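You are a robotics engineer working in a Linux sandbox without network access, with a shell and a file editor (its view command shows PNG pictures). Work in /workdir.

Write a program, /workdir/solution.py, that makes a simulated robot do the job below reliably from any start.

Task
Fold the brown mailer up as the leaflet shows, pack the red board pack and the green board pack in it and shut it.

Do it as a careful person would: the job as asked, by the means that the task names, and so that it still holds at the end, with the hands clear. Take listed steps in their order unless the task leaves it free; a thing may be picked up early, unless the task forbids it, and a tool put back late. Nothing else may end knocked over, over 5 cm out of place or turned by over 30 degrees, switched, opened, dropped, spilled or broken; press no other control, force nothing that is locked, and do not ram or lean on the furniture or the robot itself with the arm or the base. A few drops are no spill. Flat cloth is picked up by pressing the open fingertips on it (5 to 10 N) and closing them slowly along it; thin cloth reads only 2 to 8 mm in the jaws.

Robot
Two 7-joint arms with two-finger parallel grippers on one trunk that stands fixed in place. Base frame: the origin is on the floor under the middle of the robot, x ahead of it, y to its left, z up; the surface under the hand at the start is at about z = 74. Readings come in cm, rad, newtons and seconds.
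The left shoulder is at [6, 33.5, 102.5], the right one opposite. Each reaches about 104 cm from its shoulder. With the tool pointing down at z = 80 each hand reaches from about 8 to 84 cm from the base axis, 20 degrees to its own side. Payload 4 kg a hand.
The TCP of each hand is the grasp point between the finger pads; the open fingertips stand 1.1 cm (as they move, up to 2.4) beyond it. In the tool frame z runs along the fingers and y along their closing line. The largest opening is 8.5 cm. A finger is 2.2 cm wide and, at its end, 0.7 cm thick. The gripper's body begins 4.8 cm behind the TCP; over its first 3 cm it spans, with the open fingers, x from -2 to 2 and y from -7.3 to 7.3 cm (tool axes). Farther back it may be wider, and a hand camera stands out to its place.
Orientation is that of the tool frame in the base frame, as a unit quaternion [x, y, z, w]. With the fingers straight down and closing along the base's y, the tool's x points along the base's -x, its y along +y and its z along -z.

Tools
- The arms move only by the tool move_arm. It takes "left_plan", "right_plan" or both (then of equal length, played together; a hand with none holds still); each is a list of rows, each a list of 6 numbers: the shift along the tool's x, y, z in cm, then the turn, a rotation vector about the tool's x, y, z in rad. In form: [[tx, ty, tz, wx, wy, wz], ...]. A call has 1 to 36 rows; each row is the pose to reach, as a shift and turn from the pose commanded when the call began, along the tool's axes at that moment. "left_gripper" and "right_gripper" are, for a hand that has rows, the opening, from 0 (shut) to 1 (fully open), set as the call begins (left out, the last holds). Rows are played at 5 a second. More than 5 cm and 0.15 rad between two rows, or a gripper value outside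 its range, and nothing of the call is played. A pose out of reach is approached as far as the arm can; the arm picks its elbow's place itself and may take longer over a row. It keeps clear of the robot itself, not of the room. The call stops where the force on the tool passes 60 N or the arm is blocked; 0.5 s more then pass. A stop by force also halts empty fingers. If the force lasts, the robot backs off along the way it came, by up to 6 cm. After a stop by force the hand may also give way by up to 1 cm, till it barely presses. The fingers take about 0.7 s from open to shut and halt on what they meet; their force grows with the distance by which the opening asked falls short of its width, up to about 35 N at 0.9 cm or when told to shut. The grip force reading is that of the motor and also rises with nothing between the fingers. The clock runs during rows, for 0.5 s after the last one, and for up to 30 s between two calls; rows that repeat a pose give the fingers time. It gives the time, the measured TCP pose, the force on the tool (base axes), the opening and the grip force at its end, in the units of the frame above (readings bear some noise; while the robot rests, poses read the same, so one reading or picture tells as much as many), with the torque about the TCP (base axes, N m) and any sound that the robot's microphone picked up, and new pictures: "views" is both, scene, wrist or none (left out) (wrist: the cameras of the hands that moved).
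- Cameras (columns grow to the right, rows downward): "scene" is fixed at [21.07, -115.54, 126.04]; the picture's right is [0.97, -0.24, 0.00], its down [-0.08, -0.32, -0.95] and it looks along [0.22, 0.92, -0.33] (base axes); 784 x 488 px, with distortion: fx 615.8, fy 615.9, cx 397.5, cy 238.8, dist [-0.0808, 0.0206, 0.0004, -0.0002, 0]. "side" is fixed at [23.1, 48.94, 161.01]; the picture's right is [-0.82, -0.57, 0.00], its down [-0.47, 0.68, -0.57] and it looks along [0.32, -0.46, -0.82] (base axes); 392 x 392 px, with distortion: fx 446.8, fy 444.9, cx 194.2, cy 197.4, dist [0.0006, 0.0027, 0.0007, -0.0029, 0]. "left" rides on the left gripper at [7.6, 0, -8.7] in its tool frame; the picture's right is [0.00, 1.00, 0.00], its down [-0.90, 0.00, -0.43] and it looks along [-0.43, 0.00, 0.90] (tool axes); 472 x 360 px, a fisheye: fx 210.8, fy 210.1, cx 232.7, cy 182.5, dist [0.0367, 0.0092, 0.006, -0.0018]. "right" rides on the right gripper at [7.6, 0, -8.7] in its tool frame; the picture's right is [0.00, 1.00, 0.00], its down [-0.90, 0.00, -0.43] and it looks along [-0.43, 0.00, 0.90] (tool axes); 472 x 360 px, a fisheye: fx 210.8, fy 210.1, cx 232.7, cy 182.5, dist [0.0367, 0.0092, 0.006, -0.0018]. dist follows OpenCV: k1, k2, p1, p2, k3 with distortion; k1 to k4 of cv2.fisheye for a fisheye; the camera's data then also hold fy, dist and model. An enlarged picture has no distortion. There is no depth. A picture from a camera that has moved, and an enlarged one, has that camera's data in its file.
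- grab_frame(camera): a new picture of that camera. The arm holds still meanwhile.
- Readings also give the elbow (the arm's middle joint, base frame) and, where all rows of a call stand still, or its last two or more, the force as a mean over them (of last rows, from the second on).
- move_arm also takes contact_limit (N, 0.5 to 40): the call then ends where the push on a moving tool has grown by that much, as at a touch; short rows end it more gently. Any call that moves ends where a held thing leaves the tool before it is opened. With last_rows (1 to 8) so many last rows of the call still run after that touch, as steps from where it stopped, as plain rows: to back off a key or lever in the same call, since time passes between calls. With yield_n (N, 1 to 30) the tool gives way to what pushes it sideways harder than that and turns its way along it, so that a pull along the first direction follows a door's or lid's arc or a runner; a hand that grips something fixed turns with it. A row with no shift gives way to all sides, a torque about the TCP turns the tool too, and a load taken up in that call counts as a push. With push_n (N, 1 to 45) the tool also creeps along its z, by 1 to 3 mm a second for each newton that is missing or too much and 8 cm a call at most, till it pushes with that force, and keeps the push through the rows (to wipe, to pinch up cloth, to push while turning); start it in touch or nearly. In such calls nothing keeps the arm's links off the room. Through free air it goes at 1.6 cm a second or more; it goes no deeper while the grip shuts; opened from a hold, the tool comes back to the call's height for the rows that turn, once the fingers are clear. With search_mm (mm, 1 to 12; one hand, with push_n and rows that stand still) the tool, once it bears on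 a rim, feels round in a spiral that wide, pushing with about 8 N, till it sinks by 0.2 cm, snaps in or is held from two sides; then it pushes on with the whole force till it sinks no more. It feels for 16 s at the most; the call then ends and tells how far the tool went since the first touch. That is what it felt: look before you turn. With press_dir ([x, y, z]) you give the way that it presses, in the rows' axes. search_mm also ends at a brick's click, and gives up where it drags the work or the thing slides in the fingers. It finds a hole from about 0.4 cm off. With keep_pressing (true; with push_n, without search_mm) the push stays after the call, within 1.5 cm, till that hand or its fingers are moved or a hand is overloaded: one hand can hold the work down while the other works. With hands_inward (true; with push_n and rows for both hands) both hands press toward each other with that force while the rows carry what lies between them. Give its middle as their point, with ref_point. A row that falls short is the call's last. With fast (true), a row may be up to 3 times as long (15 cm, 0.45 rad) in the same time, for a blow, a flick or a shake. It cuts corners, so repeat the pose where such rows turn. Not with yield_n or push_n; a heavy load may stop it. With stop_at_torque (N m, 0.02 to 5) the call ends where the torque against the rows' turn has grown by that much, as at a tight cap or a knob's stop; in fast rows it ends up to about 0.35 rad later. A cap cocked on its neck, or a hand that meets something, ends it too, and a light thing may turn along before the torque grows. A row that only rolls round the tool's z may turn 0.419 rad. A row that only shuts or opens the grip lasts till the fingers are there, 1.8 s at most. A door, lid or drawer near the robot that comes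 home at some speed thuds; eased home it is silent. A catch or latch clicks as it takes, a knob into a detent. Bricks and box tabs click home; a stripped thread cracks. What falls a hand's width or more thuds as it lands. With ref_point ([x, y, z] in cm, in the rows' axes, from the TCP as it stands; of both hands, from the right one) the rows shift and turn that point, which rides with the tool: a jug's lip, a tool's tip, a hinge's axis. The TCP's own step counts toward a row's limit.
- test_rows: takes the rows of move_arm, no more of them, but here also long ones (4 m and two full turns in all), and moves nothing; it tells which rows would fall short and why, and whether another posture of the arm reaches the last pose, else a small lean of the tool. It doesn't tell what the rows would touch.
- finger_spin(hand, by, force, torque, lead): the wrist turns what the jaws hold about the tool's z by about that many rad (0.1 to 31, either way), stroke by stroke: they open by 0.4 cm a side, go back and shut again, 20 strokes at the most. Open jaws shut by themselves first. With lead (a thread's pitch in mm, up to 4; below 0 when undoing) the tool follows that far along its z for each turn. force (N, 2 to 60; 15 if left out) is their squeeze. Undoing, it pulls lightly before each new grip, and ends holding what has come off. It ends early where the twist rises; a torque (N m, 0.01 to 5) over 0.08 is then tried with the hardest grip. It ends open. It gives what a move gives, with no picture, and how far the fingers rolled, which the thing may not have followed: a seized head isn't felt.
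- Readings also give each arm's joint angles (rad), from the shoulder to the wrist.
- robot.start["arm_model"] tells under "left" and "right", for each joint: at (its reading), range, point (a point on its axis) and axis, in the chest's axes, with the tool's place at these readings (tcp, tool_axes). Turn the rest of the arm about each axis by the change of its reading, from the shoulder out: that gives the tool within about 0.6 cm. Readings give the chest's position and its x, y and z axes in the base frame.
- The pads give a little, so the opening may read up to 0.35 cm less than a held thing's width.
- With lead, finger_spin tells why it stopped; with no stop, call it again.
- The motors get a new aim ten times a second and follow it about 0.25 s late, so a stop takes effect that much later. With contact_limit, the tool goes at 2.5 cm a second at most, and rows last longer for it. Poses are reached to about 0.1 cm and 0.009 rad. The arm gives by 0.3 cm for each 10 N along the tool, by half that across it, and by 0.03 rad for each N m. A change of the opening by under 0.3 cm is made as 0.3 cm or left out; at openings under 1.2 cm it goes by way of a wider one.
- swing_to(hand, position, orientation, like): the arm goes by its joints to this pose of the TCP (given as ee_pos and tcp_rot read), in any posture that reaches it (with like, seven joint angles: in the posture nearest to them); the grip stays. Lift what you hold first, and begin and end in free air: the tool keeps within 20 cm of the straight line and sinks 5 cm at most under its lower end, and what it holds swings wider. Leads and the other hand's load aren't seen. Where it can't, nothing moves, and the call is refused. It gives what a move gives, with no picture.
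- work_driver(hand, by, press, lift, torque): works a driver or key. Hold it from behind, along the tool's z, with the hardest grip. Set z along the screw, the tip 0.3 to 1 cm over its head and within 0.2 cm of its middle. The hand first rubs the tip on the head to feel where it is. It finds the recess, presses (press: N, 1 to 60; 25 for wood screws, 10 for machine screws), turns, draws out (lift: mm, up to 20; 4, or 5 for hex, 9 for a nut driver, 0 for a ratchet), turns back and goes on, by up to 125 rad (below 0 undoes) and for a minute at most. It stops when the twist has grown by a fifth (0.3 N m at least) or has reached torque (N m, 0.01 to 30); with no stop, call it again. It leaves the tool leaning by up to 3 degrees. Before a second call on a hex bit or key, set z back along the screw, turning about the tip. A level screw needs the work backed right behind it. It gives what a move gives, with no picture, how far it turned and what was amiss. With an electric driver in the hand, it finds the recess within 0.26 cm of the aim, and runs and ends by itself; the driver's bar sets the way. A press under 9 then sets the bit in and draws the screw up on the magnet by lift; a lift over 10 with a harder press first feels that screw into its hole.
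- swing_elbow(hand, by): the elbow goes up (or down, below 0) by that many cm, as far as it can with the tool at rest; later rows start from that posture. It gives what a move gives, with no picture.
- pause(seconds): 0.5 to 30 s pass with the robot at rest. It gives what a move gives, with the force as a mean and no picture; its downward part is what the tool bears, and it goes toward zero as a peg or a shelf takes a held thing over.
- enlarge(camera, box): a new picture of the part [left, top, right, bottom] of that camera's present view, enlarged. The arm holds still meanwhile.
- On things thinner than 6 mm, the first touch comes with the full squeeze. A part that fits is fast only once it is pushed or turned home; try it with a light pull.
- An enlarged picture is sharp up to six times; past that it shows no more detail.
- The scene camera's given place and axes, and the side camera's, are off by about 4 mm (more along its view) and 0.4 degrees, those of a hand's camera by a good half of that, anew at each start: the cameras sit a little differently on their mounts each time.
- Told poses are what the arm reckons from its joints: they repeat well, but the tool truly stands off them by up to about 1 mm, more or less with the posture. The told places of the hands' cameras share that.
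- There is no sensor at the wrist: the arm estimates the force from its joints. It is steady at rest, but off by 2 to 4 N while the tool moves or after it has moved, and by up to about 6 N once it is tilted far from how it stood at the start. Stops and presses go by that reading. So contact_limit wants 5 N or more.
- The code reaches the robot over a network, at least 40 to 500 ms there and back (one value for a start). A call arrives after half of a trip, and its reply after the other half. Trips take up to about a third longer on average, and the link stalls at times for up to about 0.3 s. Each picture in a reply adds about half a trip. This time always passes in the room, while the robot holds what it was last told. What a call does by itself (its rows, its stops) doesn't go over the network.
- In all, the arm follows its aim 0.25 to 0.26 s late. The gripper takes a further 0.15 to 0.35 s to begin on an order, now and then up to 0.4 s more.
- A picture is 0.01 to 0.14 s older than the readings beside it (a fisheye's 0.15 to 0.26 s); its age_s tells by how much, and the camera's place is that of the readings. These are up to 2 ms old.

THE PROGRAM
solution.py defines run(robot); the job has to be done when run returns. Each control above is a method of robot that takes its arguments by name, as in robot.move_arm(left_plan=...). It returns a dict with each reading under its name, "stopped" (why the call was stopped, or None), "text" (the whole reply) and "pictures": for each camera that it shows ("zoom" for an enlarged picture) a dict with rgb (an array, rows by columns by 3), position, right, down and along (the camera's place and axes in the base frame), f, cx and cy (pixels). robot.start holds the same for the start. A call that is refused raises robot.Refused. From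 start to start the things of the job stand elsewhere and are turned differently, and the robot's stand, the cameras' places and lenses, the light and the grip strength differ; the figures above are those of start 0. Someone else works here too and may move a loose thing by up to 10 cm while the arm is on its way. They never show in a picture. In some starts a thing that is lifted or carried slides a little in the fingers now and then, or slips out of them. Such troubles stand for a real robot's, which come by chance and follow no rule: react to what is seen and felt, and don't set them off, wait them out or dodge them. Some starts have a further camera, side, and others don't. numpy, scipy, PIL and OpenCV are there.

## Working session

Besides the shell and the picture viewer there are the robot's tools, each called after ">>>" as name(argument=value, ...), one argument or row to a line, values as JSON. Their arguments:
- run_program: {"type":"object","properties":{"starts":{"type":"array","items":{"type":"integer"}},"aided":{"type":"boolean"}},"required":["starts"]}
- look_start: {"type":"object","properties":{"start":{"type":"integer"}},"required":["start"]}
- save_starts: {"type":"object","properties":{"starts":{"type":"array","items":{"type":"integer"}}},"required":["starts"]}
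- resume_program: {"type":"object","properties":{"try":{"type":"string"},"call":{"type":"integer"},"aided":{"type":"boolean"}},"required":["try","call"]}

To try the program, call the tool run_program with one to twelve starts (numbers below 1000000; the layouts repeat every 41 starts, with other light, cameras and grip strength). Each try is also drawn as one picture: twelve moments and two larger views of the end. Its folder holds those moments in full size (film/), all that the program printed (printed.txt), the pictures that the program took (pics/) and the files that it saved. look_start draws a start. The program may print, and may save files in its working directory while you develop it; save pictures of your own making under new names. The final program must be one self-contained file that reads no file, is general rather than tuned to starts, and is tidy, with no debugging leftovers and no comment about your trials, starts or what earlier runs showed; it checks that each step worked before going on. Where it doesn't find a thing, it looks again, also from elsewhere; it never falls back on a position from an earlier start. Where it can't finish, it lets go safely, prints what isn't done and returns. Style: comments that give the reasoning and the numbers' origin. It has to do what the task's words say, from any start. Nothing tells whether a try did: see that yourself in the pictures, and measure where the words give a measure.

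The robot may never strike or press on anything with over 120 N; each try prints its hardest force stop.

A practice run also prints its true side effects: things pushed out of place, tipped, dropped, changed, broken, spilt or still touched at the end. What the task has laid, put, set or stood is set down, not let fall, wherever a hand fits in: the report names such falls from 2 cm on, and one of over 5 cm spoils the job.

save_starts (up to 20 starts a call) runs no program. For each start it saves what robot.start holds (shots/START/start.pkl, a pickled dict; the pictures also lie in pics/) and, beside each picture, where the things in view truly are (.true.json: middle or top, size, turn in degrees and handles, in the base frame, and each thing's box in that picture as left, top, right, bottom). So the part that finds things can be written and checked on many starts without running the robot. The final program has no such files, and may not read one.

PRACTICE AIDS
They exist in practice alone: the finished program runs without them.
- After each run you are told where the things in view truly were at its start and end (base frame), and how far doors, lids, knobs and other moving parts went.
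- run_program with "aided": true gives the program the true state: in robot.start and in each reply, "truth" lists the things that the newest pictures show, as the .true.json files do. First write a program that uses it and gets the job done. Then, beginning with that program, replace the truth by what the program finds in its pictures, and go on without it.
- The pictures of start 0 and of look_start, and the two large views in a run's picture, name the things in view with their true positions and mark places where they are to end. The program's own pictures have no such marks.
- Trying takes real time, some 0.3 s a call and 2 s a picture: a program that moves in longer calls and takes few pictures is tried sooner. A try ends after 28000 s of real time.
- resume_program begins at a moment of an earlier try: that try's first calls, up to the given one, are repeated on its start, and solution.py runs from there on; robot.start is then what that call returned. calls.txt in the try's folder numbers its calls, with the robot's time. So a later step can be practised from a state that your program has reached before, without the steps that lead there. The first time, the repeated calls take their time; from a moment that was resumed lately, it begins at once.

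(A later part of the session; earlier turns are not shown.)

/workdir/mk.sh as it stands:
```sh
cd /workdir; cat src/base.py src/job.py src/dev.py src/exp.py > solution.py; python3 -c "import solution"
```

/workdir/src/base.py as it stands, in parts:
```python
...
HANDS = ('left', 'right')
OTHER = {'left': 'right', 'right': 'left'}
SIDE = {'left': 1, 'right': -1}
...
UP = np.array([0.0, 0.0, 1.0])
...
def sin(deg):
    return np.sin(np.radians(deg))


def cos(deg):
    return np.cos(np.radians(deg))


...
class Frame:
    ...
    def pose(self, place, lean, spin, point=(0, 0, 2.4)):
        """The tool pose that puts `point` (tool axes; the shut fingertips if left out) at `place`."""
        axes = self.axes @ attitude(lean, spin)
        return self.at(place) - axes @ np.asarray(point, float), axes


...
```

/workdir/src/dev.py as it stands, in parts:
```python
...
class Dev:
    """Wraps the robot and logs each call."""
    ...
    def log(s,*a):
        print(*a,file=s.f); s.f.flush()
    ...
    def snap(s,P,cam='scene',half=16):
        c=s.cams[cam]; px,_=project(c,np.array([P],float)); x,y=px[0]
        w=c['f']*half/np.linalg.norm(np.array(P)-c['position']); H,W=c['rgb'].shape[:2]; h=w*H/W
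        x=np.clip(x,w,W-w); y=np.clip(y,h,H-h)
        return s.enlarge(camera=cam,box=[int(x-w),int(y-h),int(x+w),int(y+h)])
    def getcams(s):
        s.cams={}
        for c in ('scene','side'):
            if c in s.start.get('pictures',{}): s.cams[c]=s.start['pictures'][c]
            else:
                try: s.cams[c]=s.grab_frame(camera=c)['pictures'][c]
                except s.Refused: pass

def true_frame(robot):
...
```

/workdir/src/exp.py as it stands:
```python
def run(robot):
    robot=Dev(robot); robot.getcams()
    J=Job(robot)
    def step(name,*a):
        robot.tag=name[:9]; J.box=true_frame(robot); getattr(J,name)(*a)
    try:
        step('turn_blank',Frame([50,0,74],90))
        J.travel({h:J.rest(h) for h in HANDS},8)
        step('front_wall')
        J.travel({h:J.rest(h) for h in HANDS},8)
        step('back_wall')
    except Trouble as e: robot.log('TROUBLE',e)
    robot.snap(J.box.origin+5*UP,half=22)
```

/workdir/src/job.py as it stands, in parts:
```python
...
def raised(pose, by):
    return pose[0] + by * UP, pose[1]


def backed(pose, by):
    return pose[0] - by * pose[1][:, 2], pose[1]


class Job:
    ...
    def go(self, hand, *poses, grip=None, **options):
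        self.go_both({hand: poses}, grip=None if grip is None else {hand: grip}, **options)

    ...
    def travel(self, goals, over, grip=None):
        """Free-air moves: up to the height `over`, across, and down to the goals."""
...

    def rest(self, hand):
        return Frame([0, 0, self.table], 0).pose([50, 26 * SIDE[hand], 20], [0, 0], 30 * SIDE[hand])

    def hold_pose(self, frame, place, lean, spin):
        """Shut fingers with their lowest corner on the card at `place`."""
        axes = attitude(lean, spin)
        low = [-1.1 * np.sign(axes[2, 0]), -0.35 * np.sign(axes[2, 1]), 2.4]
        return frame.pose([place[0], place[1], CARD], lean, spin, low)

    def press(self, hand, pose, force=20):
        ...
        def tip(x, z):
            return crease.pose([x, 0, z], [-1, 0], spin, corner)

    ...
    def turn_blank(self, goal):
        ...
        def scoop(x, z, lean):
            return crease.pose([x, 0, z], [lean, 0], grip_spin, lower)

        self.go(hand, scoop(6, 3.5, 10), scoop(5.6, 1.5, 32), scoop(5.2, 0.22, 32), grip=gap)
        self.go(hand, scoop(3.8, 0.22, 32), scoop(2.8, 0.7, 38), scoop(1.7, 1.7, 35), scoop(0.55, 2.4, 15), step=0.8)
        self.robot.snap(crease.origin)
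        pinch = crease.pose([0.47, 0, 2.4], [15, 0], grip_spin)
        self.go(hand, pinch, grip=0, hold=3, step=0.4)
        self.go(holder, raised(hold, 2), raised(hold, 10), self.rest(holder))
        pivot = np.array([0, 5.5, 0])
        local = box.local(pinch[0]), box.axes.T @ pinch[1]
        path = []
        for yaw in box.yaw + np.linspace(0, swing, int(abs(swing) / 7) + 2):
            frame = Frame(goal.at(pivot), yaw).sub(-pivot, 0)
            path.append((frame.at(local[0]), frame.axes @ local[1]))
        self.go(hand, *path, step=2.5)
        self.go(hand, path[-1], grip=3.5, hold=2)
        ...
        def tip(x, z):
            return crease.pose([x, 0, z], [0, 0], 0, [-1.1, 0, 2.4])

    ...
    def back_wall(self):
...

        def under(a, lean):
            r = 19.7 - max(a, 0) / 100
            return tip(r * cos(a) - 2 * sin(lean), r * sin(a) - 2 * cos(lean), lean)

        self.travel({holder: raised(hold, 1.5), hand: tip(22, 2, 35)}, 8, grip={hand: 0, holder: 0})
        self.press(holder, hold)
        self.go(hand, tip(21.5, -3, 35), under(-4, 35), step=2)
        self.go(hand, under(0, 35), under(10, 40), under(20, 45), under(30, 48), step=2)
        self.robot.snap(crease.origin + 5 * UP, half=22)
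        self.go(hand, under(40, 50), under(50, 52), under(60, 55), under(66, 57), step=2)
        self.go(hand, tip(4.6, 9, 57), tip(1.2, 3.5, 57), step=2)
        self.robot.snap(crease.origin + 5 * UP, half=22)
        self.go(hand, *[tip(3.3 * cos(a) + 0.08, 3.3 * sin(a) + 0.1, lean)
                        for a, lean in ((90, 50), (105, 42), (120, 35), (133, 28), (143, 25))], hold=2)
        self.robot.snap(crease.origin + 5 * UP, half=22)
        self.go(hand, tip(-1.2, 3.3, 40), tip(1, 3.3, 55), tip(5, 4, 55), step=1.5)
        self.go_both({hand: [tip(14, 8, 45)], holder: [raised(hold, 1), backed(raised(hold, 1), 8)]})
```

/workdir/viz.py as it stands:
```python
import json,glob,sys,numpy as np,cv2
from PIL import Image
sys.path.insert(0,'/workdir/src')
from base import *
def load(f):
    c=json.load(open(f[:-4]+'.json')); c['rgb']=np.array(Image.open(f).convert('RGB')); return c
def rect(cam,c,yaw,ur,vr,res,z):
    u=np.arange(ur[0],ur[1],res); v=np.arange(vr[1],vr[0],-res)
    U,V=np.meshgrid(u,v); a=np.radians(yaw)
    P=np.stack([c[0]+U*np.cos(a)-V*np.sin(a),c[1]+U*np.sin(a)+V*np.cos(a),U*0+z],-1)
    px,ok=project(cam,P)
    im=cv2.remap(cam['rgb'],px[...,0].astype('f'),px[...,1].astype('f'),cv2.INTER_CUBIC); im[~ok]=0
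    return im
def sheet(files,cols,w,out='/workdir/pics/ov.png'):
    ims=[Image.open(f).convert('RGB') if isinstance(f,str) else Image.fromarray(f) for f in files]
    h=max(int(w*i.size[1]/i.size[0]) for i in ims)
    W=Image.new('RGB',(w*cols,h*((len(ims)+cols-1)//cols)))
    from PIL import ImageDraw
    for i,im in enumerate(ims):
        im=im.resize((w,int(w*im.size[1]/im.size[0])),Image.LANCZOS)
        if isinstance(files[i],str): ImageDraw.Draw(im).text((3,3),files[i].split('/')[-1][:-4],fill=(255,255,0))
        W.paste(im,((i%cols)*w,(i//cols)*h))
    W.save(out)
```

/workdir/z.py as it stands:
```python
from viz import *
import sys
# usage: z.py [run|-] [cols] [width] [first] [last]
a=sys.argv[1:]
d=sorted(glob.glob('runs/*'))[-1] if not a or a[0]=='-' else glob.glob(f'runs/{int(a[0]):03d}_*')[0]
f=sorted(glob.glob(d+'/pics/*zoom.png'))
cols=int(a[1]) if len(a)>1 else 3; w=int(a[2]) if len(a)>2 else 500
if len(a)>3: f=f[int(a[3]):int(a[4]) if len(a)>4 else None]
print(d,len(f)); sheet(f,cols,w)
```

View /workdir/runs/012_start0/film.png

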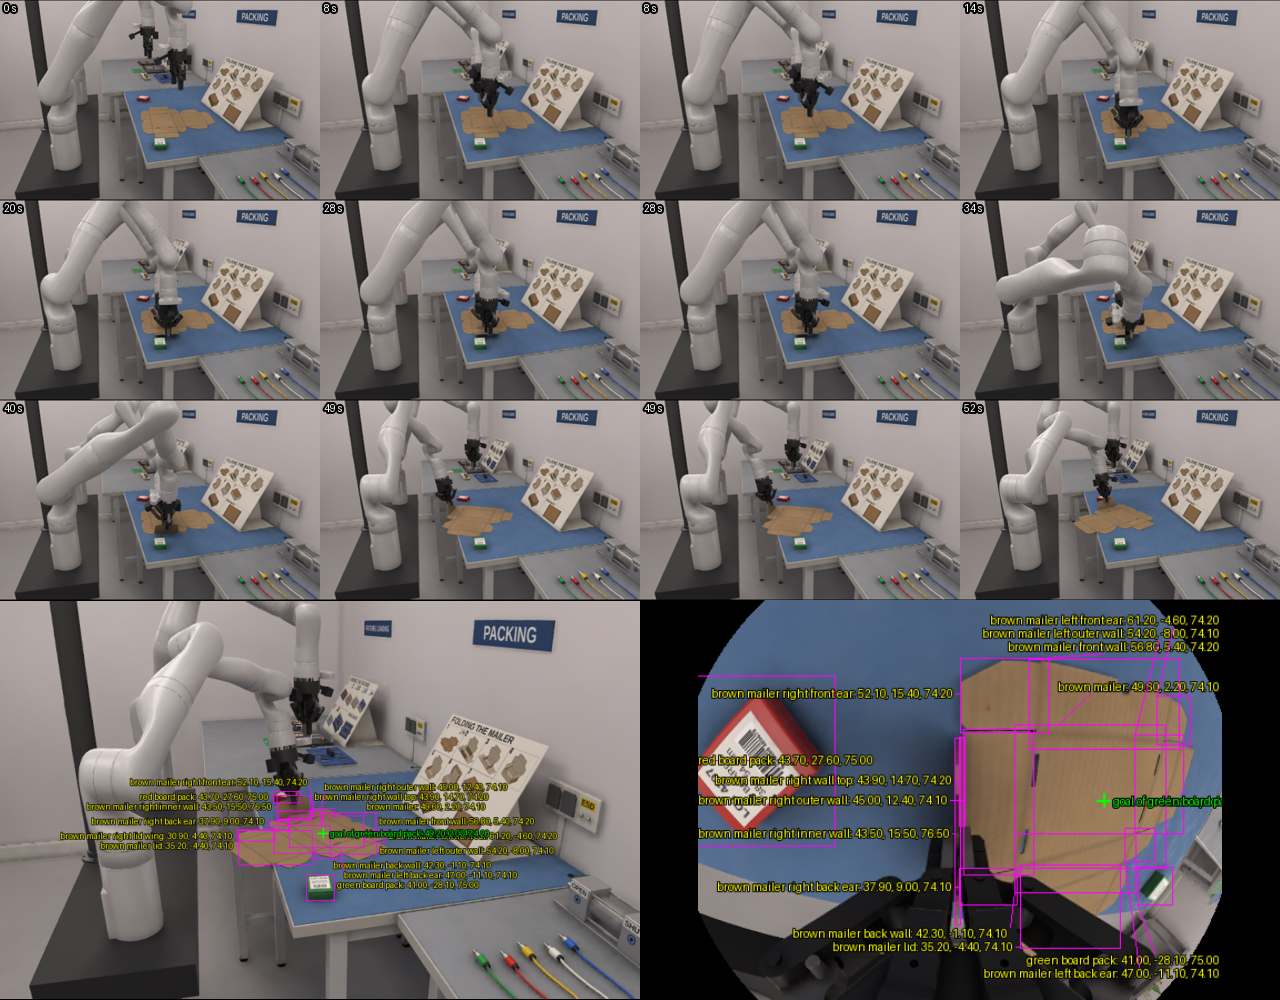

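```bash
cd /workdir && python3 - <<'E'
s=open('src/job.py').read()
s=s.replace('''    def rest(self, hand):
        return Frame([0, 0, self.table], 0).pose([50, 26 * SIDE[hand], 20], [0, 0], 30 * SIDE[hand])''','''    def rest(self, hand, out=26):
        return Frame([0, 0, self.table], 0).pose([50, out * SIDE[hand], 20], [0, 0], 30 * SIDE[hand])''')
s=s.replace("raised(hold, 10), self.rest(holder))","raised(hold, 10), self.rest(holder, 46))")
open('src/job.py','w').write(s)
E
sh mk.sh
```

```text
(no output)
```

>>> run_program(
  starts=[0],
  aided=true,
)

```text
start 0: the program ran to its end; ended at 97 s after 41 calls; force stops 0; side effects: pk box left side is still touched; picture: runs/013_start0/film.png
truly, at the start (base frame, cm): brown mailer middle [47.8, -4.2, 74.1], turned -96.0 degrees; red board pack middle [43.7, 27.6, 75.0], turned 54.0 degrees; brown mailer inside top [48.2, -4.2, 74.2], turned -96.0 degrees; green board pack middle [41.0, -28.1, 75.0], turned -8.0 degrees; brown mailer right inner wall middle [46.0, -20.4, 74.1], turned to 0.0 degrees (shut 90.0, open 0.0); brown mailer right wall top middle [46.3, -17.9, 74.1], turned to 0.0 degrees (shut 90.0, open 0.0); brown mailer right outer wall middle [46.6, -15.3, 74.1], turned to -0.0 degrees (shut 90.0, open 0.0); brown mailer right back ear middle [54.4, -16.0, 74.1], turned to 0.0 degrees (shut 90.0, open 0.0); brown mailer right front ear middle [38.9, -14.3, 74.1], turned to -0.0 degrees (shut 90.0, open 0.0); brown mailer right lid wing middle [62.7, -15.6, 74.1], turned to 0.0 degrees (shut 90.0, open 0.0); brown mailer back wall middle [55.7, -5.0, 74.1], turned to -0.0 degrees (shut 90.0, open 0.0); brown mailer left inner wall middle [49.6, 12.0, 74.1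], turned to 0.0 degrees (shut 90.0, open 0.0); brown mailer left front ear middle [41.3, 7.6, 74.1], turned to -0.0 degrees (shut 90.0, open 0.0); brown mailer left wall top middle [49.3, 9.5, 74.1], turned to 0.0 degrees (shut 90.0, open 0.0); brown mailer left outer wall middle [49.0, 7.0, 74.1], turned to -0.0 degrees (shut 90.0, open 0.0); brown mailer front wall middle [40.0, -3.3, 74.1], turned to 0.0 degrees (shut 90.0, open 0.0)
truly, at the end (base frame, cm): brown mailer middle [49.8, -1.0, 74.1], turned 89.0 degrees; red board pack middle [43.7, 27.6, 75.0], turned 54.0 degrees; brown mailer inside top [49.4, -1.0, 74.2], turned 89.0 degrees; green board pack middle [41.0, -28.1, 75.0], turned -8.0 degrees; brown mailer left wall top middle [49.7, -14.8, 74.1], turned to 1.2 degrees (shut 90.0, open 0.0); brown mailer left outer wall middle [49.7, -12.2, 74.1], turned to -0.1 degrees (shut 90.0, open 0.0); brown mailer left inner wall middle [49.6, -17.3, 74.1], turned to 0.0 degrees (shut 90.0, open 0.0); brown mailer left front ear middle [56.0, -12.1, 76.2], turned to -1.1 degrees (shut 90.0, open 0.0); brown mailer tuck flap middle [26.5, -0.8, 74.1], turned to 0.0 degrees (shut 90.0, open 0.0); brown mailer left back ear middle [41.9, -12.0, 74.1], turned to 0.2 degrees (shut 90.0, open 0.0); brown mailer lid middle [34.0, -0.9, 74.1], turned to -0.1 degrees (shut 90.0, open 0.0); brown mailer left lid wing middle [33.7, -10.6, 74.1], turned to 0.2 degrees (shut 90.0, open 0.0); brown mailer front wall middle [56.1, -1.1, 76.3], turned to 72.4 degrees (shut 90.0, open 0.0); brown mailer back wall middle [41.9, -0.9, 74.1], turned to 0.0 degrees (shut 90.0, open 0.0); brown mailer right lid wing middle [33.9, 8.9, 74.1], turned to 0.1 degrees (shut 90.0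, open 0.0); brown mailer right outer wall middle [49.9, 10.2, 74.1], turned to 0.2 degrees (shut 90.0, open 0.0)
truly, parts that move: brown mailer right inner wall turns from 90 (shut) to 0 (open) degrees: 0 at the start, 0 to 59.8 on the way, 32.4 at the end; brown mailer right wall top turns from 90 (shut) to 0 (open) degrees: 0 at the start, 0 to 20.3 on the way, 7.1 at the end; brown mailer right outer wall turns from 90 (shut) to 0 (open) degrees: -0 at the start, -0.1 to 1 on the way, 0.2 at the end; brown mailer right back ear turns from 90 (shut) to 0 (open) degrees: 0 at the start, 0 to 0.1 on the way, 0.1 at the end; brown mailer right front ear turns from 90 (shut) to 0 (open) degrees: -0 at the start, -2.6 to 0.1 on the way, -1.1 at the end; brown mailer right lid wing turns from 90 (shut) to 0 (open) degrees: 0 at the start, 0 to 0.1 on the way, 0.1 at the end; brown mailer back wall turns from 90 (shut) to 0 (open) degrees: -0 at the start, -0 to 0.1 on the way, 0 at the end; brown mailer left inner wall turns from 90 (shut) to 0 (open) degrees: 0 at the start, 0 to 0 on the way, 0 at the end
```

```bash
cd /workdir && ./lg - | tail -n +19
```

```text
18 turn_blan L[0,0,-1] R[-2,-1,2] o0.2 | [47.8,-4.0,74.1] y-96 rt16 ri59
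19 turn_blan L[1,-1,-1] R[-2,-2,0] o0.2 | [47.0,4.8,74.1] y153 rt15 ri60
20 turn_blan L[1,0,0] R[-1,1,1] o0.2 | [49.9,-0.1,74.1] y90 rt15 ri60
21 turn_blan L[1,0,0] R[-2,1,0] o3.47 | [49.8,-1.0,74.1] y89 ro1 rt7 ri33
22 turn_blan L[1,0,0] R[-2,-1,-1] o3.47 | [49.8,-1.0,74.1] y89 ro1 rt7 ri32
23 turn_blan L[2,-1,-1] R[-1,-1,2] o3.47 | [49.8,-1.0,74.1] y89 ro1 rt7 ri32
24 front_wal L[1,-1,0] R[-2,0,1] | [49.8,-1.0,74.1] y89 ro1
25 front_wal L[0,1,5] R[-3,0,1] | [49.8,-1.0,74.1] y89 ro1
26 front_wal L[-4,4,20] R[-3,0,1] | [49.8,-1.0,74.1] y89 ro1
27 front_wal L[-4,4,20] R[-4,0,-1] | [49.8,-1.0,74.1] y89 ro1
28 front_wal L[-4,4,19] R[-5,0,3] | [49.8,-1.0,74.1] y89 ro1
29 front_wal L[-4,4,20] R[6,1,0] | [49.8,-1.0,74.1] y89 F1 ro1
30 front_wal L[-4,4,19] R[7,0,0] | [49.8,-1.0,74.1] y89 F23 ro1
31 front_wal L[-4,4,19] R[6,0,3] | [49.8,-1.0,74.1] y89 F55 ro1
32 front_wal L[-4,4,19] R[-2,0,0] | [49.8,-1.0,74.1] y89 F24 ro1
33 front_wal L[-4,4,19] R[4,-2,3] | [49.8,-1.0,74.1] y89 F139 lfe-3 rfe-3
34 front_wal L[-4,4,19] R[-1,0,-1] | [49.8,-1.0,74.1] y89 F72 lfe-1 rfe-1
35 front_wal L[0,0,-1] R[-1,-1,0] | [49.8,-1.0,74.1] y89 lfe-1 rfe-1 rt7 ri32
36 back_wall L[1,-1,-1] R[-2,1,1] | [49.8,-1.0,74.1] y89 F72 lfe-1
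37 back_wall L[1,0,0] R[-1,1,0] | [49.8,-1.0,74.1] y89 F72 lfe-1
38 back_wall L[1,0,0] R[-4,-1,8] | [49.8,-1.0,74.1] y89 F72 lfe-1
39 back_wall L[1,0,0] R[-8,-3,20] | [49.8,-1.0,74.1] y89 F72 lfe-1 lt1
40 back_wall L[1,-1,-1] R[-8,-3,20] | [49.8,-1.0,74.1] y89 F72 lfe-1 lt1 left hand out of reach, approached as far as the arm can: row 3 (row 3: the arm would meet the robot's body; short by 1.7 cm and 0.0 rad)
TROUBLE short
```

```bash
cd /workdir && ./lg - x | tail -n 3; cat runs/013_start0/calls.txt | tail -8
```

```text
39 back_wall L[20.2,-4.9,77.5] f[1,0,0] R[50.9,-14.5,76.7] f[-8,-3,20] | [49.8,-1.0,74.1] y89 F72 lfe-1 lt1
40 back_wall L[20.5,-5.0,74.1] f[1,-1,-1] R[50.9,-14.5,76.7] f[-8,-3,20] | [49.8,-1.0,74.1] y89 F72 lfe-1 lt1 left hand out of reach, approached as far as the arm can: row 3 (row 3: the arm would meet the robot's body; short by 1.7 cm and 0.0 rad)
TROUBLE short
34 81.3 s move_arm
35 84.9 s move_arm
36 89.5 s move_arm
37 92.1 s move_arm
38 93.5 s move_arm
39 94.8 s move_arm
40 96.3 s move_arm
41 96.7 s enlarge
```

View /workdir/runs/013_start0/film.png

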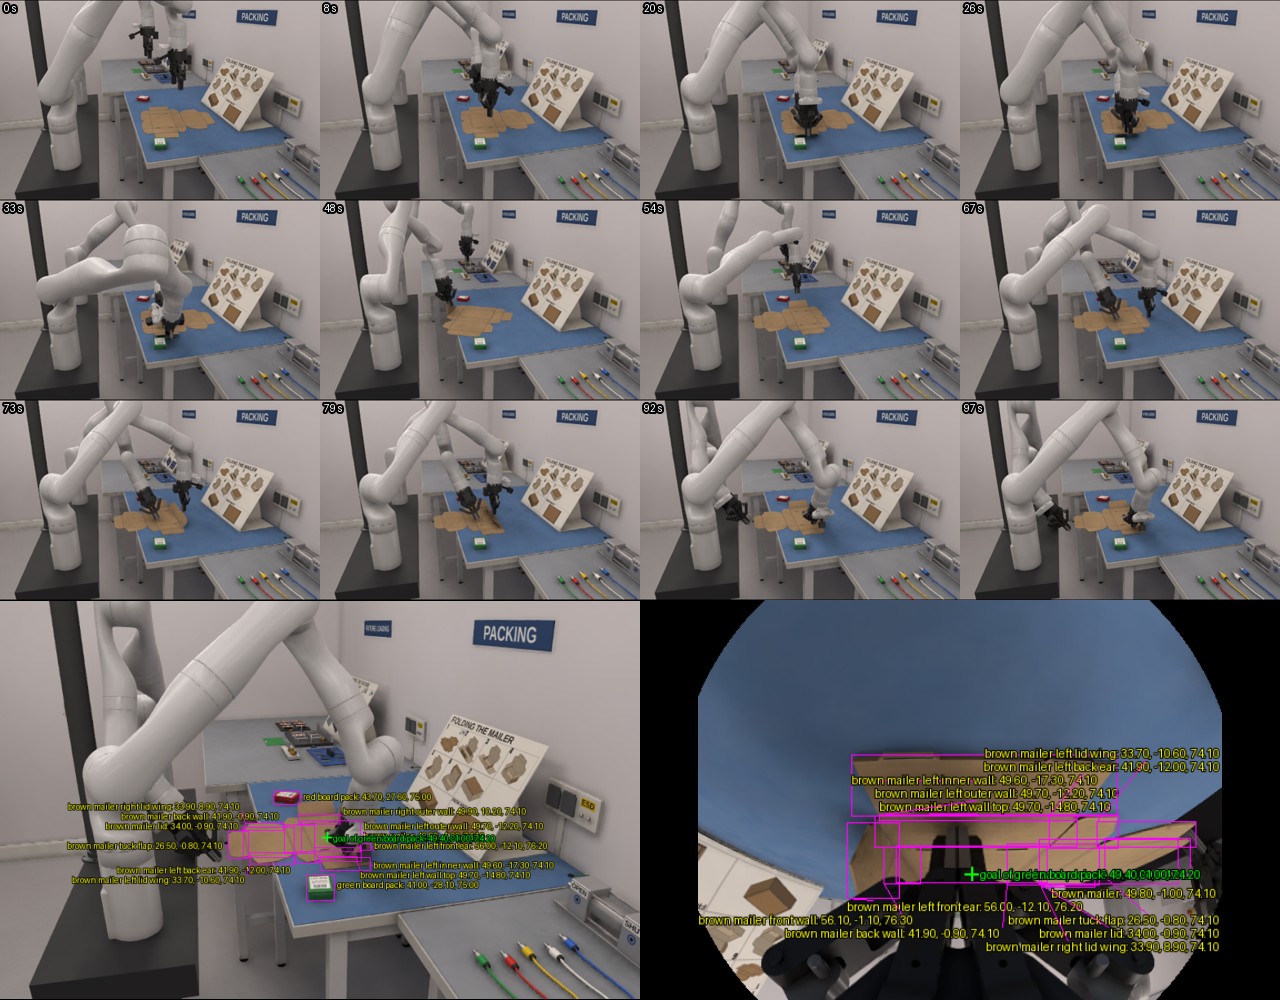

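```bash
cd /workdir && python3 - <<'E'
s=open('src/job.py').read()
old=s[s.index("        def under(a, lean):"):s.index("        self.robot.snap(crease.origin + 5 * UP, half=22)\n        self.go(hand, under(40")]
new='''        def under(a, lean, deep=2):
            r = 19.75 - a / 100
            return tip(r * cos(a) - deep * sin(lean), r * sin(a) - deep * cos(lean), lean)

        self.travel({holder: raised(hold, 1.5), hand: tip(20.6, 2, 30)}, 8, grip={hand: 0, holder: 0})
        self.press(holder, hold)
        self.go(hand, tip(20.4, -1.3, 30), under(0, 30, 1.5), step=1.5)
        self.go(hand, under(5, 33, 1.5), under(10, 37, 1.5), under(20, 43, 1.7), under(30, 48), step=2)
'''
s=s.replace(old,new)
open('src/job.py','w').write(s)
open('src/exp.py','w').write('''def run(robot):
    robot=Dev(robot); robot.getcams()
    J=Job(robot)
    def step(name,*a):
        robot.tag=name[:6]; J.box=true_frame(robot); getattr(J,name)(*a)
    try:
        J.creased=1
        step('back_wall')
        J.travel({h:J.rest(h) for h in HANDS},8)
    except Trouble as e: robot.log('TROUBLE',e)
    robot.snap(J.box.origin+5*UP,half=22)
''')
E
sh mk.sh
```

```text
(no output)
```

>>> resume_program(
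  try="013_start0",
  call=35,
  aided=true,
)

```text
start 0: the program ran to its end; ended at 119 s after 19 calls; force stops 0; side effects: none; picture: runs/014_start0/film.png
truly, at the start (base frame, cm): brown mailer middle [47.8, -4.2, 74.1], turned -96.0 degrees; red board pack middle [43.7, 27.6, 75.0], turned 54.0 degrees; brown mailer inside top [48.2, -4.2, 74.2], turned -96.0 degrees; green board pack middle [41.0, -28.1, 75.0], turned -8.0 degrees; brown mailer right inner wall middle [46.0, -20.4, 74.1], turned to 0.0 degrees (shut 90.0, open 0.0); brown mailer right wall top middle [46.3, -17.9, 74.1], turned to 0.0 degrees (shut 90.0, open 0.0); brown mailer right outer wall middle [46.6, -15.3, 74.1], turned to -0.0 degrees (shut 90.0, open 0.0); brown mailer right back ear middle [54.4, -16.0, 74.1], turned to 0.0 degrees (shut 90.0, open 0.0); brown mailer right front ear middle [38.9, -14.3, 74.1], turned to -0.0 degrees (shut 90.0, open 0.0); brown mailer right lid wing middle [62.7, -15.6, 74.1], turned to 0.0 degrees (shut 90.0, open 0.0); brown mailer back wall middle [55.7, -5.0, 74.1], turned to -0.0 degrees (shut 90.0, open 0.0); brown mailer left inner wall middle [49.6, 12.0, 74.1], turned to 0.0 degrees (shut 90.0, open 0.0); brown mailer left front ear middle [41.3, 7.6, 74.1], turned to -0.0 degrees (shut 90.0, open 0.0); brown mailer left wall top middle [49.3, 9.5, 74.1], turned to 0.0 degrees (shut 90.0, open 0.0); brown mailer left outer wall middle [49.0, 7.0, 74.1], turned to -0.0 degrees (shut 90.0, open 0.0); brown mailer front wall middle [40.0, -3.3, 74.1], turned to 0.0 degrees (shut 90.0, open 0.0)
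truly, at the end (base frame, cm): brown mailer middle [50.2, -1.0, 74.1], turned 88.0 degrees; red board pack middle [43.7, 27.6, 75.0], turned 54.0 degrees; brown mailer inside top [49.8, -0.9, 74.2], turned 88.0 degrees; green board pack middle [41.0, -28.1, 75.0], turned -8.0 degrees; brown mailer left lid wing middle [40.7, -10.4, 83.9], turned to 0.2 degrees (shut 90.0, open 0.0); brown mailer right lid wing middle [41.3, 9.1, 83.9], turned to 0.1 degrees (shut 90.0, open 0.0); brown mailer right inner wall middle [50.7, 14.8, 75.6], turned to 32.2 degrees (shut 90.0, open 0.0); brown mailer left inner wall middle [49.7, -17.3, 74.2], turned to 0.0 degrees (shut 90.0, open 0.0); brown mailer left wall top middle [49.8, -14.7, 74.1], turned to 1.3 degrees (shut 90.0, open 0.0); brown mailer left front ear middle [56.2, -12.2, 76.2], turned to -1.0 degrees (shut 90.0, open 0.0); brown mailer left back ear middle [43.5, -11.8, 76.1], turned to -0.8 degrees (shut 90.0, open 0.0); brown mailer right wall top middle [50.7, 12.8, 74.1], turned to 7.1 degrees (shut 90.0, open 0.0); brown mailer left outer wall middle [49.8, -12.1, 74.1], turned to -0.0 degrees (shut 90.0, open 0.0); brown mailer right back ear middle [44.2, 10.3, 76.2], turned to -0.6 degrees (shut 90.0, open 0.0); brown mailer right front ear middle [56.9, 9.8, 76.2], turned to -1.0 degrees (shut 90.0, open 0.0); brown mailer right outer wall middle [50.6, 10.2, 74.1], turned to 0.0 degrees (shut 90.0, open 0.0)
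truly, parts that move: brown mailer right inner wall turns from 90 (shut) to 0 (open) degrees: 0 at the start, 0 to 59.8 on the way, 32.2 at the end; brown mailer right wall top turns from 90 (shut) to 0 (open) degrees: 0 at the start, 0 to 20.3 on the way, 7.1 at the end; brown mailer right outer wall turns from 90 (shut) to 0 (open) degrees: -0 at the start, -0.1 to 1 on the way, 0 at the end; brown mailer right back ear turns from 90 (shut) to 0 (open) degrees: 0 at the start, -0.7 to 0.1 on the way, -0.6 at the end; brown mailer right front ear turns from 90 (shut) to 0 (open) degrees: -0 at the start, -2.6 to 0.1 on the way, -1 at the end; brown mailer right lid wing turns from 90 (shut) to 0 (open) degrees: 0 at the start, 0 to 0.1 on the way, 0.1 at the end; brown mailer back wall turns from 90 (shut) to 0 (open) degrees: -0 at the start, -0 to 137.6 on the way, 69.6 at the end; brown mailer left inner wall turns from 90 (shut) to 0 (open) degrees: 0 at the start, 0 to 0 on the way, 0 at the end
```

```bash
cd /workdir && ./lg - ; python3 z.py - 2 600
```

```text
0 star  L[0,0,-1] R[-1,-1,0] | [49.8,-1.0,74.1] y89 lfe-1 rfe-1 rt7 ri32
3 back_w L[1,-1,-1] R[-2,0,-1] | [49.8,-1.0,74.1] y89 F72 lfe-1
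4 back_w L[1,-2,0] R[-2,0,0] | [49.8,-1.0,74.1] y89 F72 lfe-1
5 back_w L[1,-2,0] R[-3,-2,7] | [49.8,-1.0,74.1] y89 F72 lfe-1
6 back_w L[1,-2,0] R[-7,-4,21] | [49.8,-1.0,74.1] y89 F72 lfe-1 lt1
7 back_w L[-8,1,-1] R[-6,-4,20] | [49.9,-1.0,74.1] y89 F72 T-1 lfe-1 lt1
8 back_w L[1,-1,-1] R[-5,-3,20] | [50.1,-1.0,74.1] y89 F72 B20 L14 T4 lfe-1 lt1
10 back_w L[2,0,-1] R[-5,-3,20] | [50.1,-1.0,74.1] y89 F72 B61 L11 T3 lfe-1 lt1
11 back_w L[0,-2,0] R[-5,-3,20] | [50.1,-1.0,74.1] y89 F72 B67 T1 lfe-1 lt1
13 back_w L[-1,1,2] R[-4,-3,20] | [50.1,-1.0,74.1] y89 F72 B138 T1 lbe-1 lfe-1 lt1
15 back_w L[2,-1,-1] R[-4,-3,20] | [50.1,-1.0,74.1] y89 F72 B70 T1 lbe-1 lfe-1 rbe-1 lt1
16 back_w L[1,0,0] R[-3,2,0] | [50.1,-1.0,74.1] y89 F72 B70 T1 lbe-1 lfe-1 rbe-1 lt1
17 back_w L[1,-1,-2] R[0,0,0] | [50.2,-1.0,74.1] y88 lbe-1 lfe-1 rbe-1 rfe-1 lt1 rt7 ri32
18 back_w L[0,0,0] R[-2,0,-1] | [50.2,-1.0,74.1] y88 lbe-1 lfe-1 rbe-1 rfe-1 lt1 rt7 ri32
runs/014_start0 4
```

View /workdir/pics/ov.png

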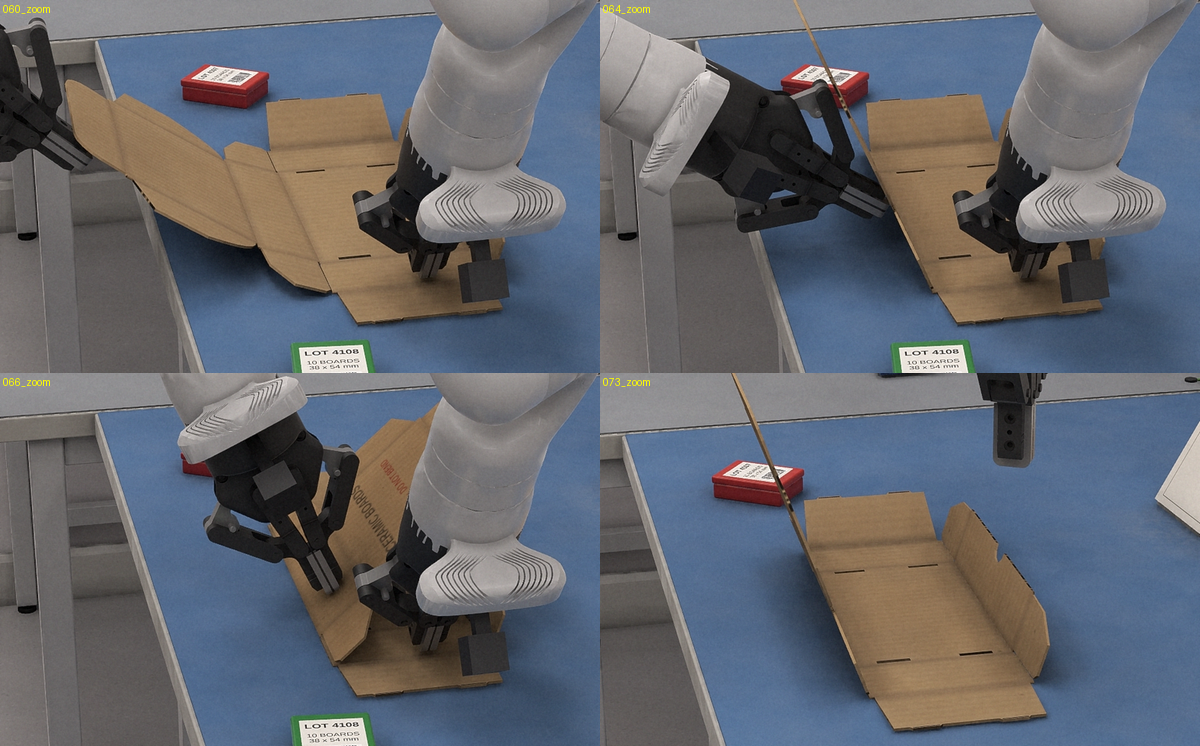

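```bash
cd /workdir && python3 - <<'E'
s=open('src/job.py').read()
s=s.replace("r = 19.75 - a / 100","r = 20.05 - a / 75")
s+='''
    def hold_base(self, s):
        """The hand of the other side presses the base down, so that side s can be worked on."""
        holder = 'right' if s > 0 else 'left'
        return holder, self.hold_pose(self.box, [-2.5 * s, -1], [-22 * s, -3], -90)

    def ears(self, s):
        box = self.box
        holder, hold = self.hold_base(s)
        hand = OTHER[holder]
        spin = 90 - 90 * s

        def tip(end, a, r, h, lean):
            n = r * sin(a)
            return box.pose([s * (8.6 + r * cos(a)), end * (5.6 + h * cos(70) - n * sin(70)), h * sin(70) + n * cos(70)],
                            [s * lean[0], end * lean[1]], spin)

        for end in (1, -1):
            first = tip(end, -35, 4.2, 2.6, (40, 10))
            if end == 1:
                self.travel({holder: raised(hold, 1.5), hand: backed(first, 5)}, 9, grip={hand: 0, holder: 0})
                self.press(holder, hold)
            else:
                self.travel({hand: backed(first, 5)}, 7.5)
            self.go(hand, first, step=2.5)
            self.robot.snap(box.origin + 3 * UP, 'side')
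            self.go(hand, tip(end, -10, 3.6, 2.2, (40, 10)), tip(end, 15, 3.4, 2, (40, 10)), tip(end, 40, 3.3, 1.7, (38, 5)),
                    tip(end, 65, 3.3, 1.4, (30, 0)), step=1.5)
            self.go(hand, tip(end, 90, 3.3, 1.3, (22, -7)), tip(end, 110, 3.3, 1.3, (15, -12)),
                    tip(end, 130, 3.3, 1.3, (10, -15)), tip(end, 148, 3.3, 1.3, (10, -15)), step=1.5, hold=1)
            self.robot.snap(box.origin + 3 * UP, 'side')
            last = tip(end, 70, 3.3, 2.0, (20, -8))
            self.go(hand, tip(end, 110, 3.3, 1.5, (15, -12)), last, raised(last, 4), step=2)
        self.travel({h: self.rest(h) for h in HANDS}, 9)
'''
open('src/job.py','w').write(s)
s=open('src/exp.py').read()
s=s.replace('''        step('back_wall')
        J.travel({h:J.rest(h) for h in HANDS},8)
''','''        step('ears',-1)
        step('ears',1)
''')
open('src/exp.py','w').write(s)
E
sh mk.sh; tail -3 runs/014_start0/calls.txt
```

```text
52 116.1 s move_arm
53 117.8 s move_arm
54 118.2 s enlarge
```

>>> resume_program(
  try="014_start0",
  call=53,
  aided=true,
)

```text
start 0: the program ran to its end; ended at 184 s after 37 calls; force stops 0; side effects: none; picture: runs/015_start0/film.png
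truly, at the start (base frame, cm): brown mailer middle [47.8, -4.2, 74.1], turned -96.0 degrees; red board pack middle [43.7, 27.6, 75.0], turned 54.0 degrees; brown mailer inside top [48.2, -4.2, 74.2], turned -96.0 degrees; green board pack middle [41.0, -28.1, 75.0], turned -8.0 degrees; brown mailer right inner wall middle [46.0, -20.4, 74.1], turned to 0.0 degrees (shut 90.0, open 0.0); brown mailer right wall top middle [46.3, -17.9, 74.1], turned to 0.0 degrees (shut 90.0, open 0.0); brown mailer right outer wall middle [46.6, -15.3, 74.1], turned to -0.0 degrees (shut 90.0, open 0.0); brown mailer right back ear middle [54.4, -16.0, 74.1], turned to 0.0 degrees (shut 90.0, open 0.0); brown mailer right front ear middle [38.9, -14.3, 74.1], turned to -0.0 degrees (shut 90.0, open 0.0); brown mailer right lid wing middle [62.7, -15.6, 74.1], turned to 0.0 degrees (shut 90.0, open 0.0); brown mailer back wall middle [55.7, -5.0, 74.1], turned to -0.0 degrees (shut 90.0, open 0.0); brown mailer left inner wall middle [49.6, 12.0, 74.1], turned to 0.0 degrees (shut 90.0, open 0.0); brown mailer left front ear middle [41.3, 7.6, 74.1], turned to -0.0 degrees (shut 90.0, open 0.0); brown mailer left wall top middle [49.3, 9.5, 74.1], turned to 0.0 degrees (shut 90.0, open 0.0); brown mailer left outer wall middle [49.0, 7.0, 74.1], turned to -0.0 degrees (shut 90.0, open 0.0); brown mailer front wall middle [40.0, -3.3, 74.1], turned to 0.0 degrees (shut 90.0, open 0.0)
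truly, at the end (base frame, cm): brown mailer middle [50.3, -0.9, 74.1], turned 88.0 degrees; red board pack middle [43.7, 27.6, 75.0], turned 54.0 degrees; brown mailer inside top [49.9, -0.9, 74.2], turned 88.0 degrees; green board pack middle [41.0, -28.1, 75.0], turned -8.0 degrees; brown mailer left lid wing middle [40.4, -10.0, 83.8], turned to 34.0 degrees (shut 90.0, open 0.0); brown mailer right lid wing middle [40.4, 9.1, 83.5], turned to 9.2 degrees (shut 90.0, open 0.0); brown mailer right inner wall middle [50.8, 14.8, 75.6], turned to 32.2 degrees (shut 90.0, open 0.0); brown mailer left inner wall middle [49.8, -17.3, 74.2], turned to 0.0 degrees (shut 90.0, open 0.0); brown mailer left wall top middle [49.9, -14.7, 74.1], turned to 1.3 degrees (shut 90.0, open 0.0); brown mailer left front ear middle [54.2, -9.8, 77.1], turned to 86.4 degrees (shut 90.0, open 0.0); brown mailer left back ear middle [45.6, -9.6, 77.2], turned to 84.1 degrees (shut 90.0, open 0.0); brown mailer right wall top middle [50.8, 12.8, 74.1], turned to 7.0 degrees (shut 90.0, open 0.0); brown mailer left outer wall middle [49.9, -12.1, 74.1], turned to 0.1 degrees (shut 90.0, open 0.0); brown mailer right back ear middle [46.1, 8.0, 77.2], turned to 84.4 degrees (shut 90.0, open 0.0); brown mailer right front ear middle [54.8, 7.7, 77.1], turned to 84.5 degrees (shut 90.0, open 0.0); brown mailer right outer wall middle [50.7, 10.2, 74.1], turned to 0.0 degrees (shut 90.0, open 0.0)
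truly, parts that move: brown mailer right inner wall turns from 90 (shut) to 0 (open) degrees: 0 at the start, 0 to 32.4 on the way, 32.2 at the end; brown mailer right wall top turns from 90 (shut) to 0 (open) degrees: 0 at the start, 0 to 7.1 on the way, 7 at the end; brown mailer right outer wall turns from 90 (shut) to 0 (open) degrees: -0 at the start, -0 to 0.2 on the way, 0 at the end; brown mailer right back ear turns from 90 (shut) to 0 (open) degrees: 0 at the start, -0.7 to 158.6 on the way, 84.4 at the end; brown mailer right front ear turns from 90 (shut) to 0 (open) degrees: -0 at the start, -1.1 to 158.9 on the way, 84.5 at the end; brown mailer right lid wing turns from 90 (shut) to 0 (open) degrees: 0 at the start, 0 to 9.2 on the way, 9.2 at the end; brown mailer back wall turns from 90 (shut) to 0 (open) degrees: -0 at the start, -0 to 137.6 on the way, 62.7 at the end; brown mailer left inner wall turns from 90 (shut) to 0 (open) degrees: 0 at the start, 0 to 0 on the way, 0 at the end
```

```bash
cd /workdir && ./lg - ; python3 z.py - 3 400
```

```text
0 star  L[0,0,0] R[-2,0,-1] | [50.2,-1.0,74.1] y88 lbe-1 lfe-1 rbe-1 rfe-1 lt1 rt7 ri32
3 ears L[1,0,-1] R[-4,-1,1] | [50.2,-1.0,74.1] y88 F72 B70 lbe-1 rbe-1 rfe-1 lt1 rt7
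4 ears L[-3,2,4] R[-4,-1,1] | [50.2,-1.0,74.1] y88 F72 B70 lbe-1 rbe-1 rfe-1 lt1 rt7 ri32
5 ears L[-6,5,18] R[-4,-1,1] | [50.2,-1.0,74.1] y88 F72 B70 lbe-1 rbe-1 rfe-1 lt1 rt7 ri32
6 ears L[-6,4,18] R[-3,-2,0] | [50.2,-1.0,74.1] y88 F72 B70 lbe-1 rbe-1 rfe-1 lt1 rt7
8 ears L[-6,4,19] R[-3,-2,1] | [50.2,-1.0,74.1] y88 F72 B78 lbe84 lfe-1 rbe-1 rfe-1 lt1 rt7
9 ears L[-6,5,19] R[-2,-1,-1] | [50.2,-1.0,74.1] y88 F72 B62 L-1 lbe158 lfe-1 rbe-1 rfe-1 lt1 rt7 lw34
11 ears L[-6,5,18] R[-3,0,-1] | [50.2,-1.0,74.1] y88 F72 B61 lbe84 lfe-1 rbe-1 rfe-1 lt1 rt7 lw34
12 ears L[-6,5,19] R[-4,2,1] | [50.2,-1.0,74.1] y88 F72 B61 L-1 lbe84 lfe-1 rbe-1 rfe-1 lt1 rt7 ri32
13 ears L[-6,4,18] R[-3,1,1] | [50.2,-1.0,74.1] y88 F72 B61 L-1 lfe-1 rbe-1 rfe-1 lt1 rt7 ri32
15 ears L[-6,4,18] R[-3,0,-1] | [50.2,-1.0,74.1] y88 F79 B61 lbe84 lfe85 rbe-1 rfe-1 lt1 rt7 ri32
16 ears L[-6,4,18] R[-3,0,1] | [50.3,-1.0,74.1] y88 F68 B61 lbe84 lfe161 rbe-1 rfe-1 lt1 rt7 ri32
18 ears L[-5,4,18] R[-3,-1,-1] | [50.3,-1.0,74.1] y88 F67 B61 lbe84 lfe86 rbe-1 rfe-1 lt1 rt7 ri32
19 ears L[0,0,0] R[0,0,0] | [50.3,-1.0,74.1] y88 lbe84 lfe86 rbe-1 rfe-1 lt1 rt7 ri32 lw34
20 ears L[1,0,0] R[-1,0,1] | [50.3,-1.0,74.1] y88 F67 B61 L-1 lbe84 lfe86 rbe-1 lt1 rt7 ri32 lw34
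21 ears L[0,0,0] R[-4,-3,7] | [50.3,-1.0,74.1] y88 F67 B61 L-1 lbe84 lfe86 rbe-1 lt1 rt7 ri32
22 ears L[0,0,0] R[-8,-6,20] | [50.3,-1.0,74.1] y88 F67 B61 L-1 lbe84 lfe86 rbe-1 lt1 rt7 ri32
23 ears L[1,0,0] R[-8,-6,20] | [50.3,-1.0,74.1] y88 F67 B61 L-1 lbe84 lfe86 rbe-1 lt1 rt7 ri32
25 ears L[1,0,0] R[-8,-5,20] | [50.3,-1.0,74.1] y88 F67 B78 lbe84 lfe86 rbe84 rfe-1 lt1 rt7 ri32
26 ears L[2,-1,0] R[-8,-5,19] | [50.3,-1.0,74.1] y88 F67 B63 L-1 lbe84 lfe86 rbe159 lt1 rt7 ri32 rw9
28 ears L[0,-2,-1] R[-8,-5,19] | [50.3,-1.0,74.1] y88 F67 B63 lbe84 lfe86 rbe84 rfe-1 lt1 rt7 ri32 rw9
29 ears L[0,1,-1] R[-7,-5,19] | [50.3,-1.0,74.1] y88 F67 B63 L-1 lbe84 lfe86 rbe84 rfe-1 lt1 rt7 ri32
30 ears L[0,1,0] R[-7,-5,19] | [50.3,-1.0,74.1] y88 F67 B63 L-1 lbe84 lfe86 rbe84 rfe-1 lt1 rt7 ri32
32 ears L[1,0,0] R[-7,-5,19] | [50.3,-1.0,74.1] y88 F79 B63 L-1 lbe84 lfe86 rbe84 rfe83 lt1 rt7 ri32
33 ears L[1,0,-1] R[-7,-4,19] | [50.3,-1.0,74.1] y88 F68 B63 L-1 lbe84 lfe86 rbe84 rfe159 lt1 rt7 ri32
35 ears L[1,0,-1] R[-7,-4,18] | [50.3,-0.9,74.1] y88 F67 B63 L-1 lbe84 lfe86 rbe84 rfe85 lt1 rt7 ri32
36 ears L[2,-1,-1] R[-1,-1,1] | [50.3,-0.9,74.1] y88 lbe84 lfe86 rbe84 rfe84 lt1 rt7 ri32 lw34 rw9
runs/015_start0 9
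```

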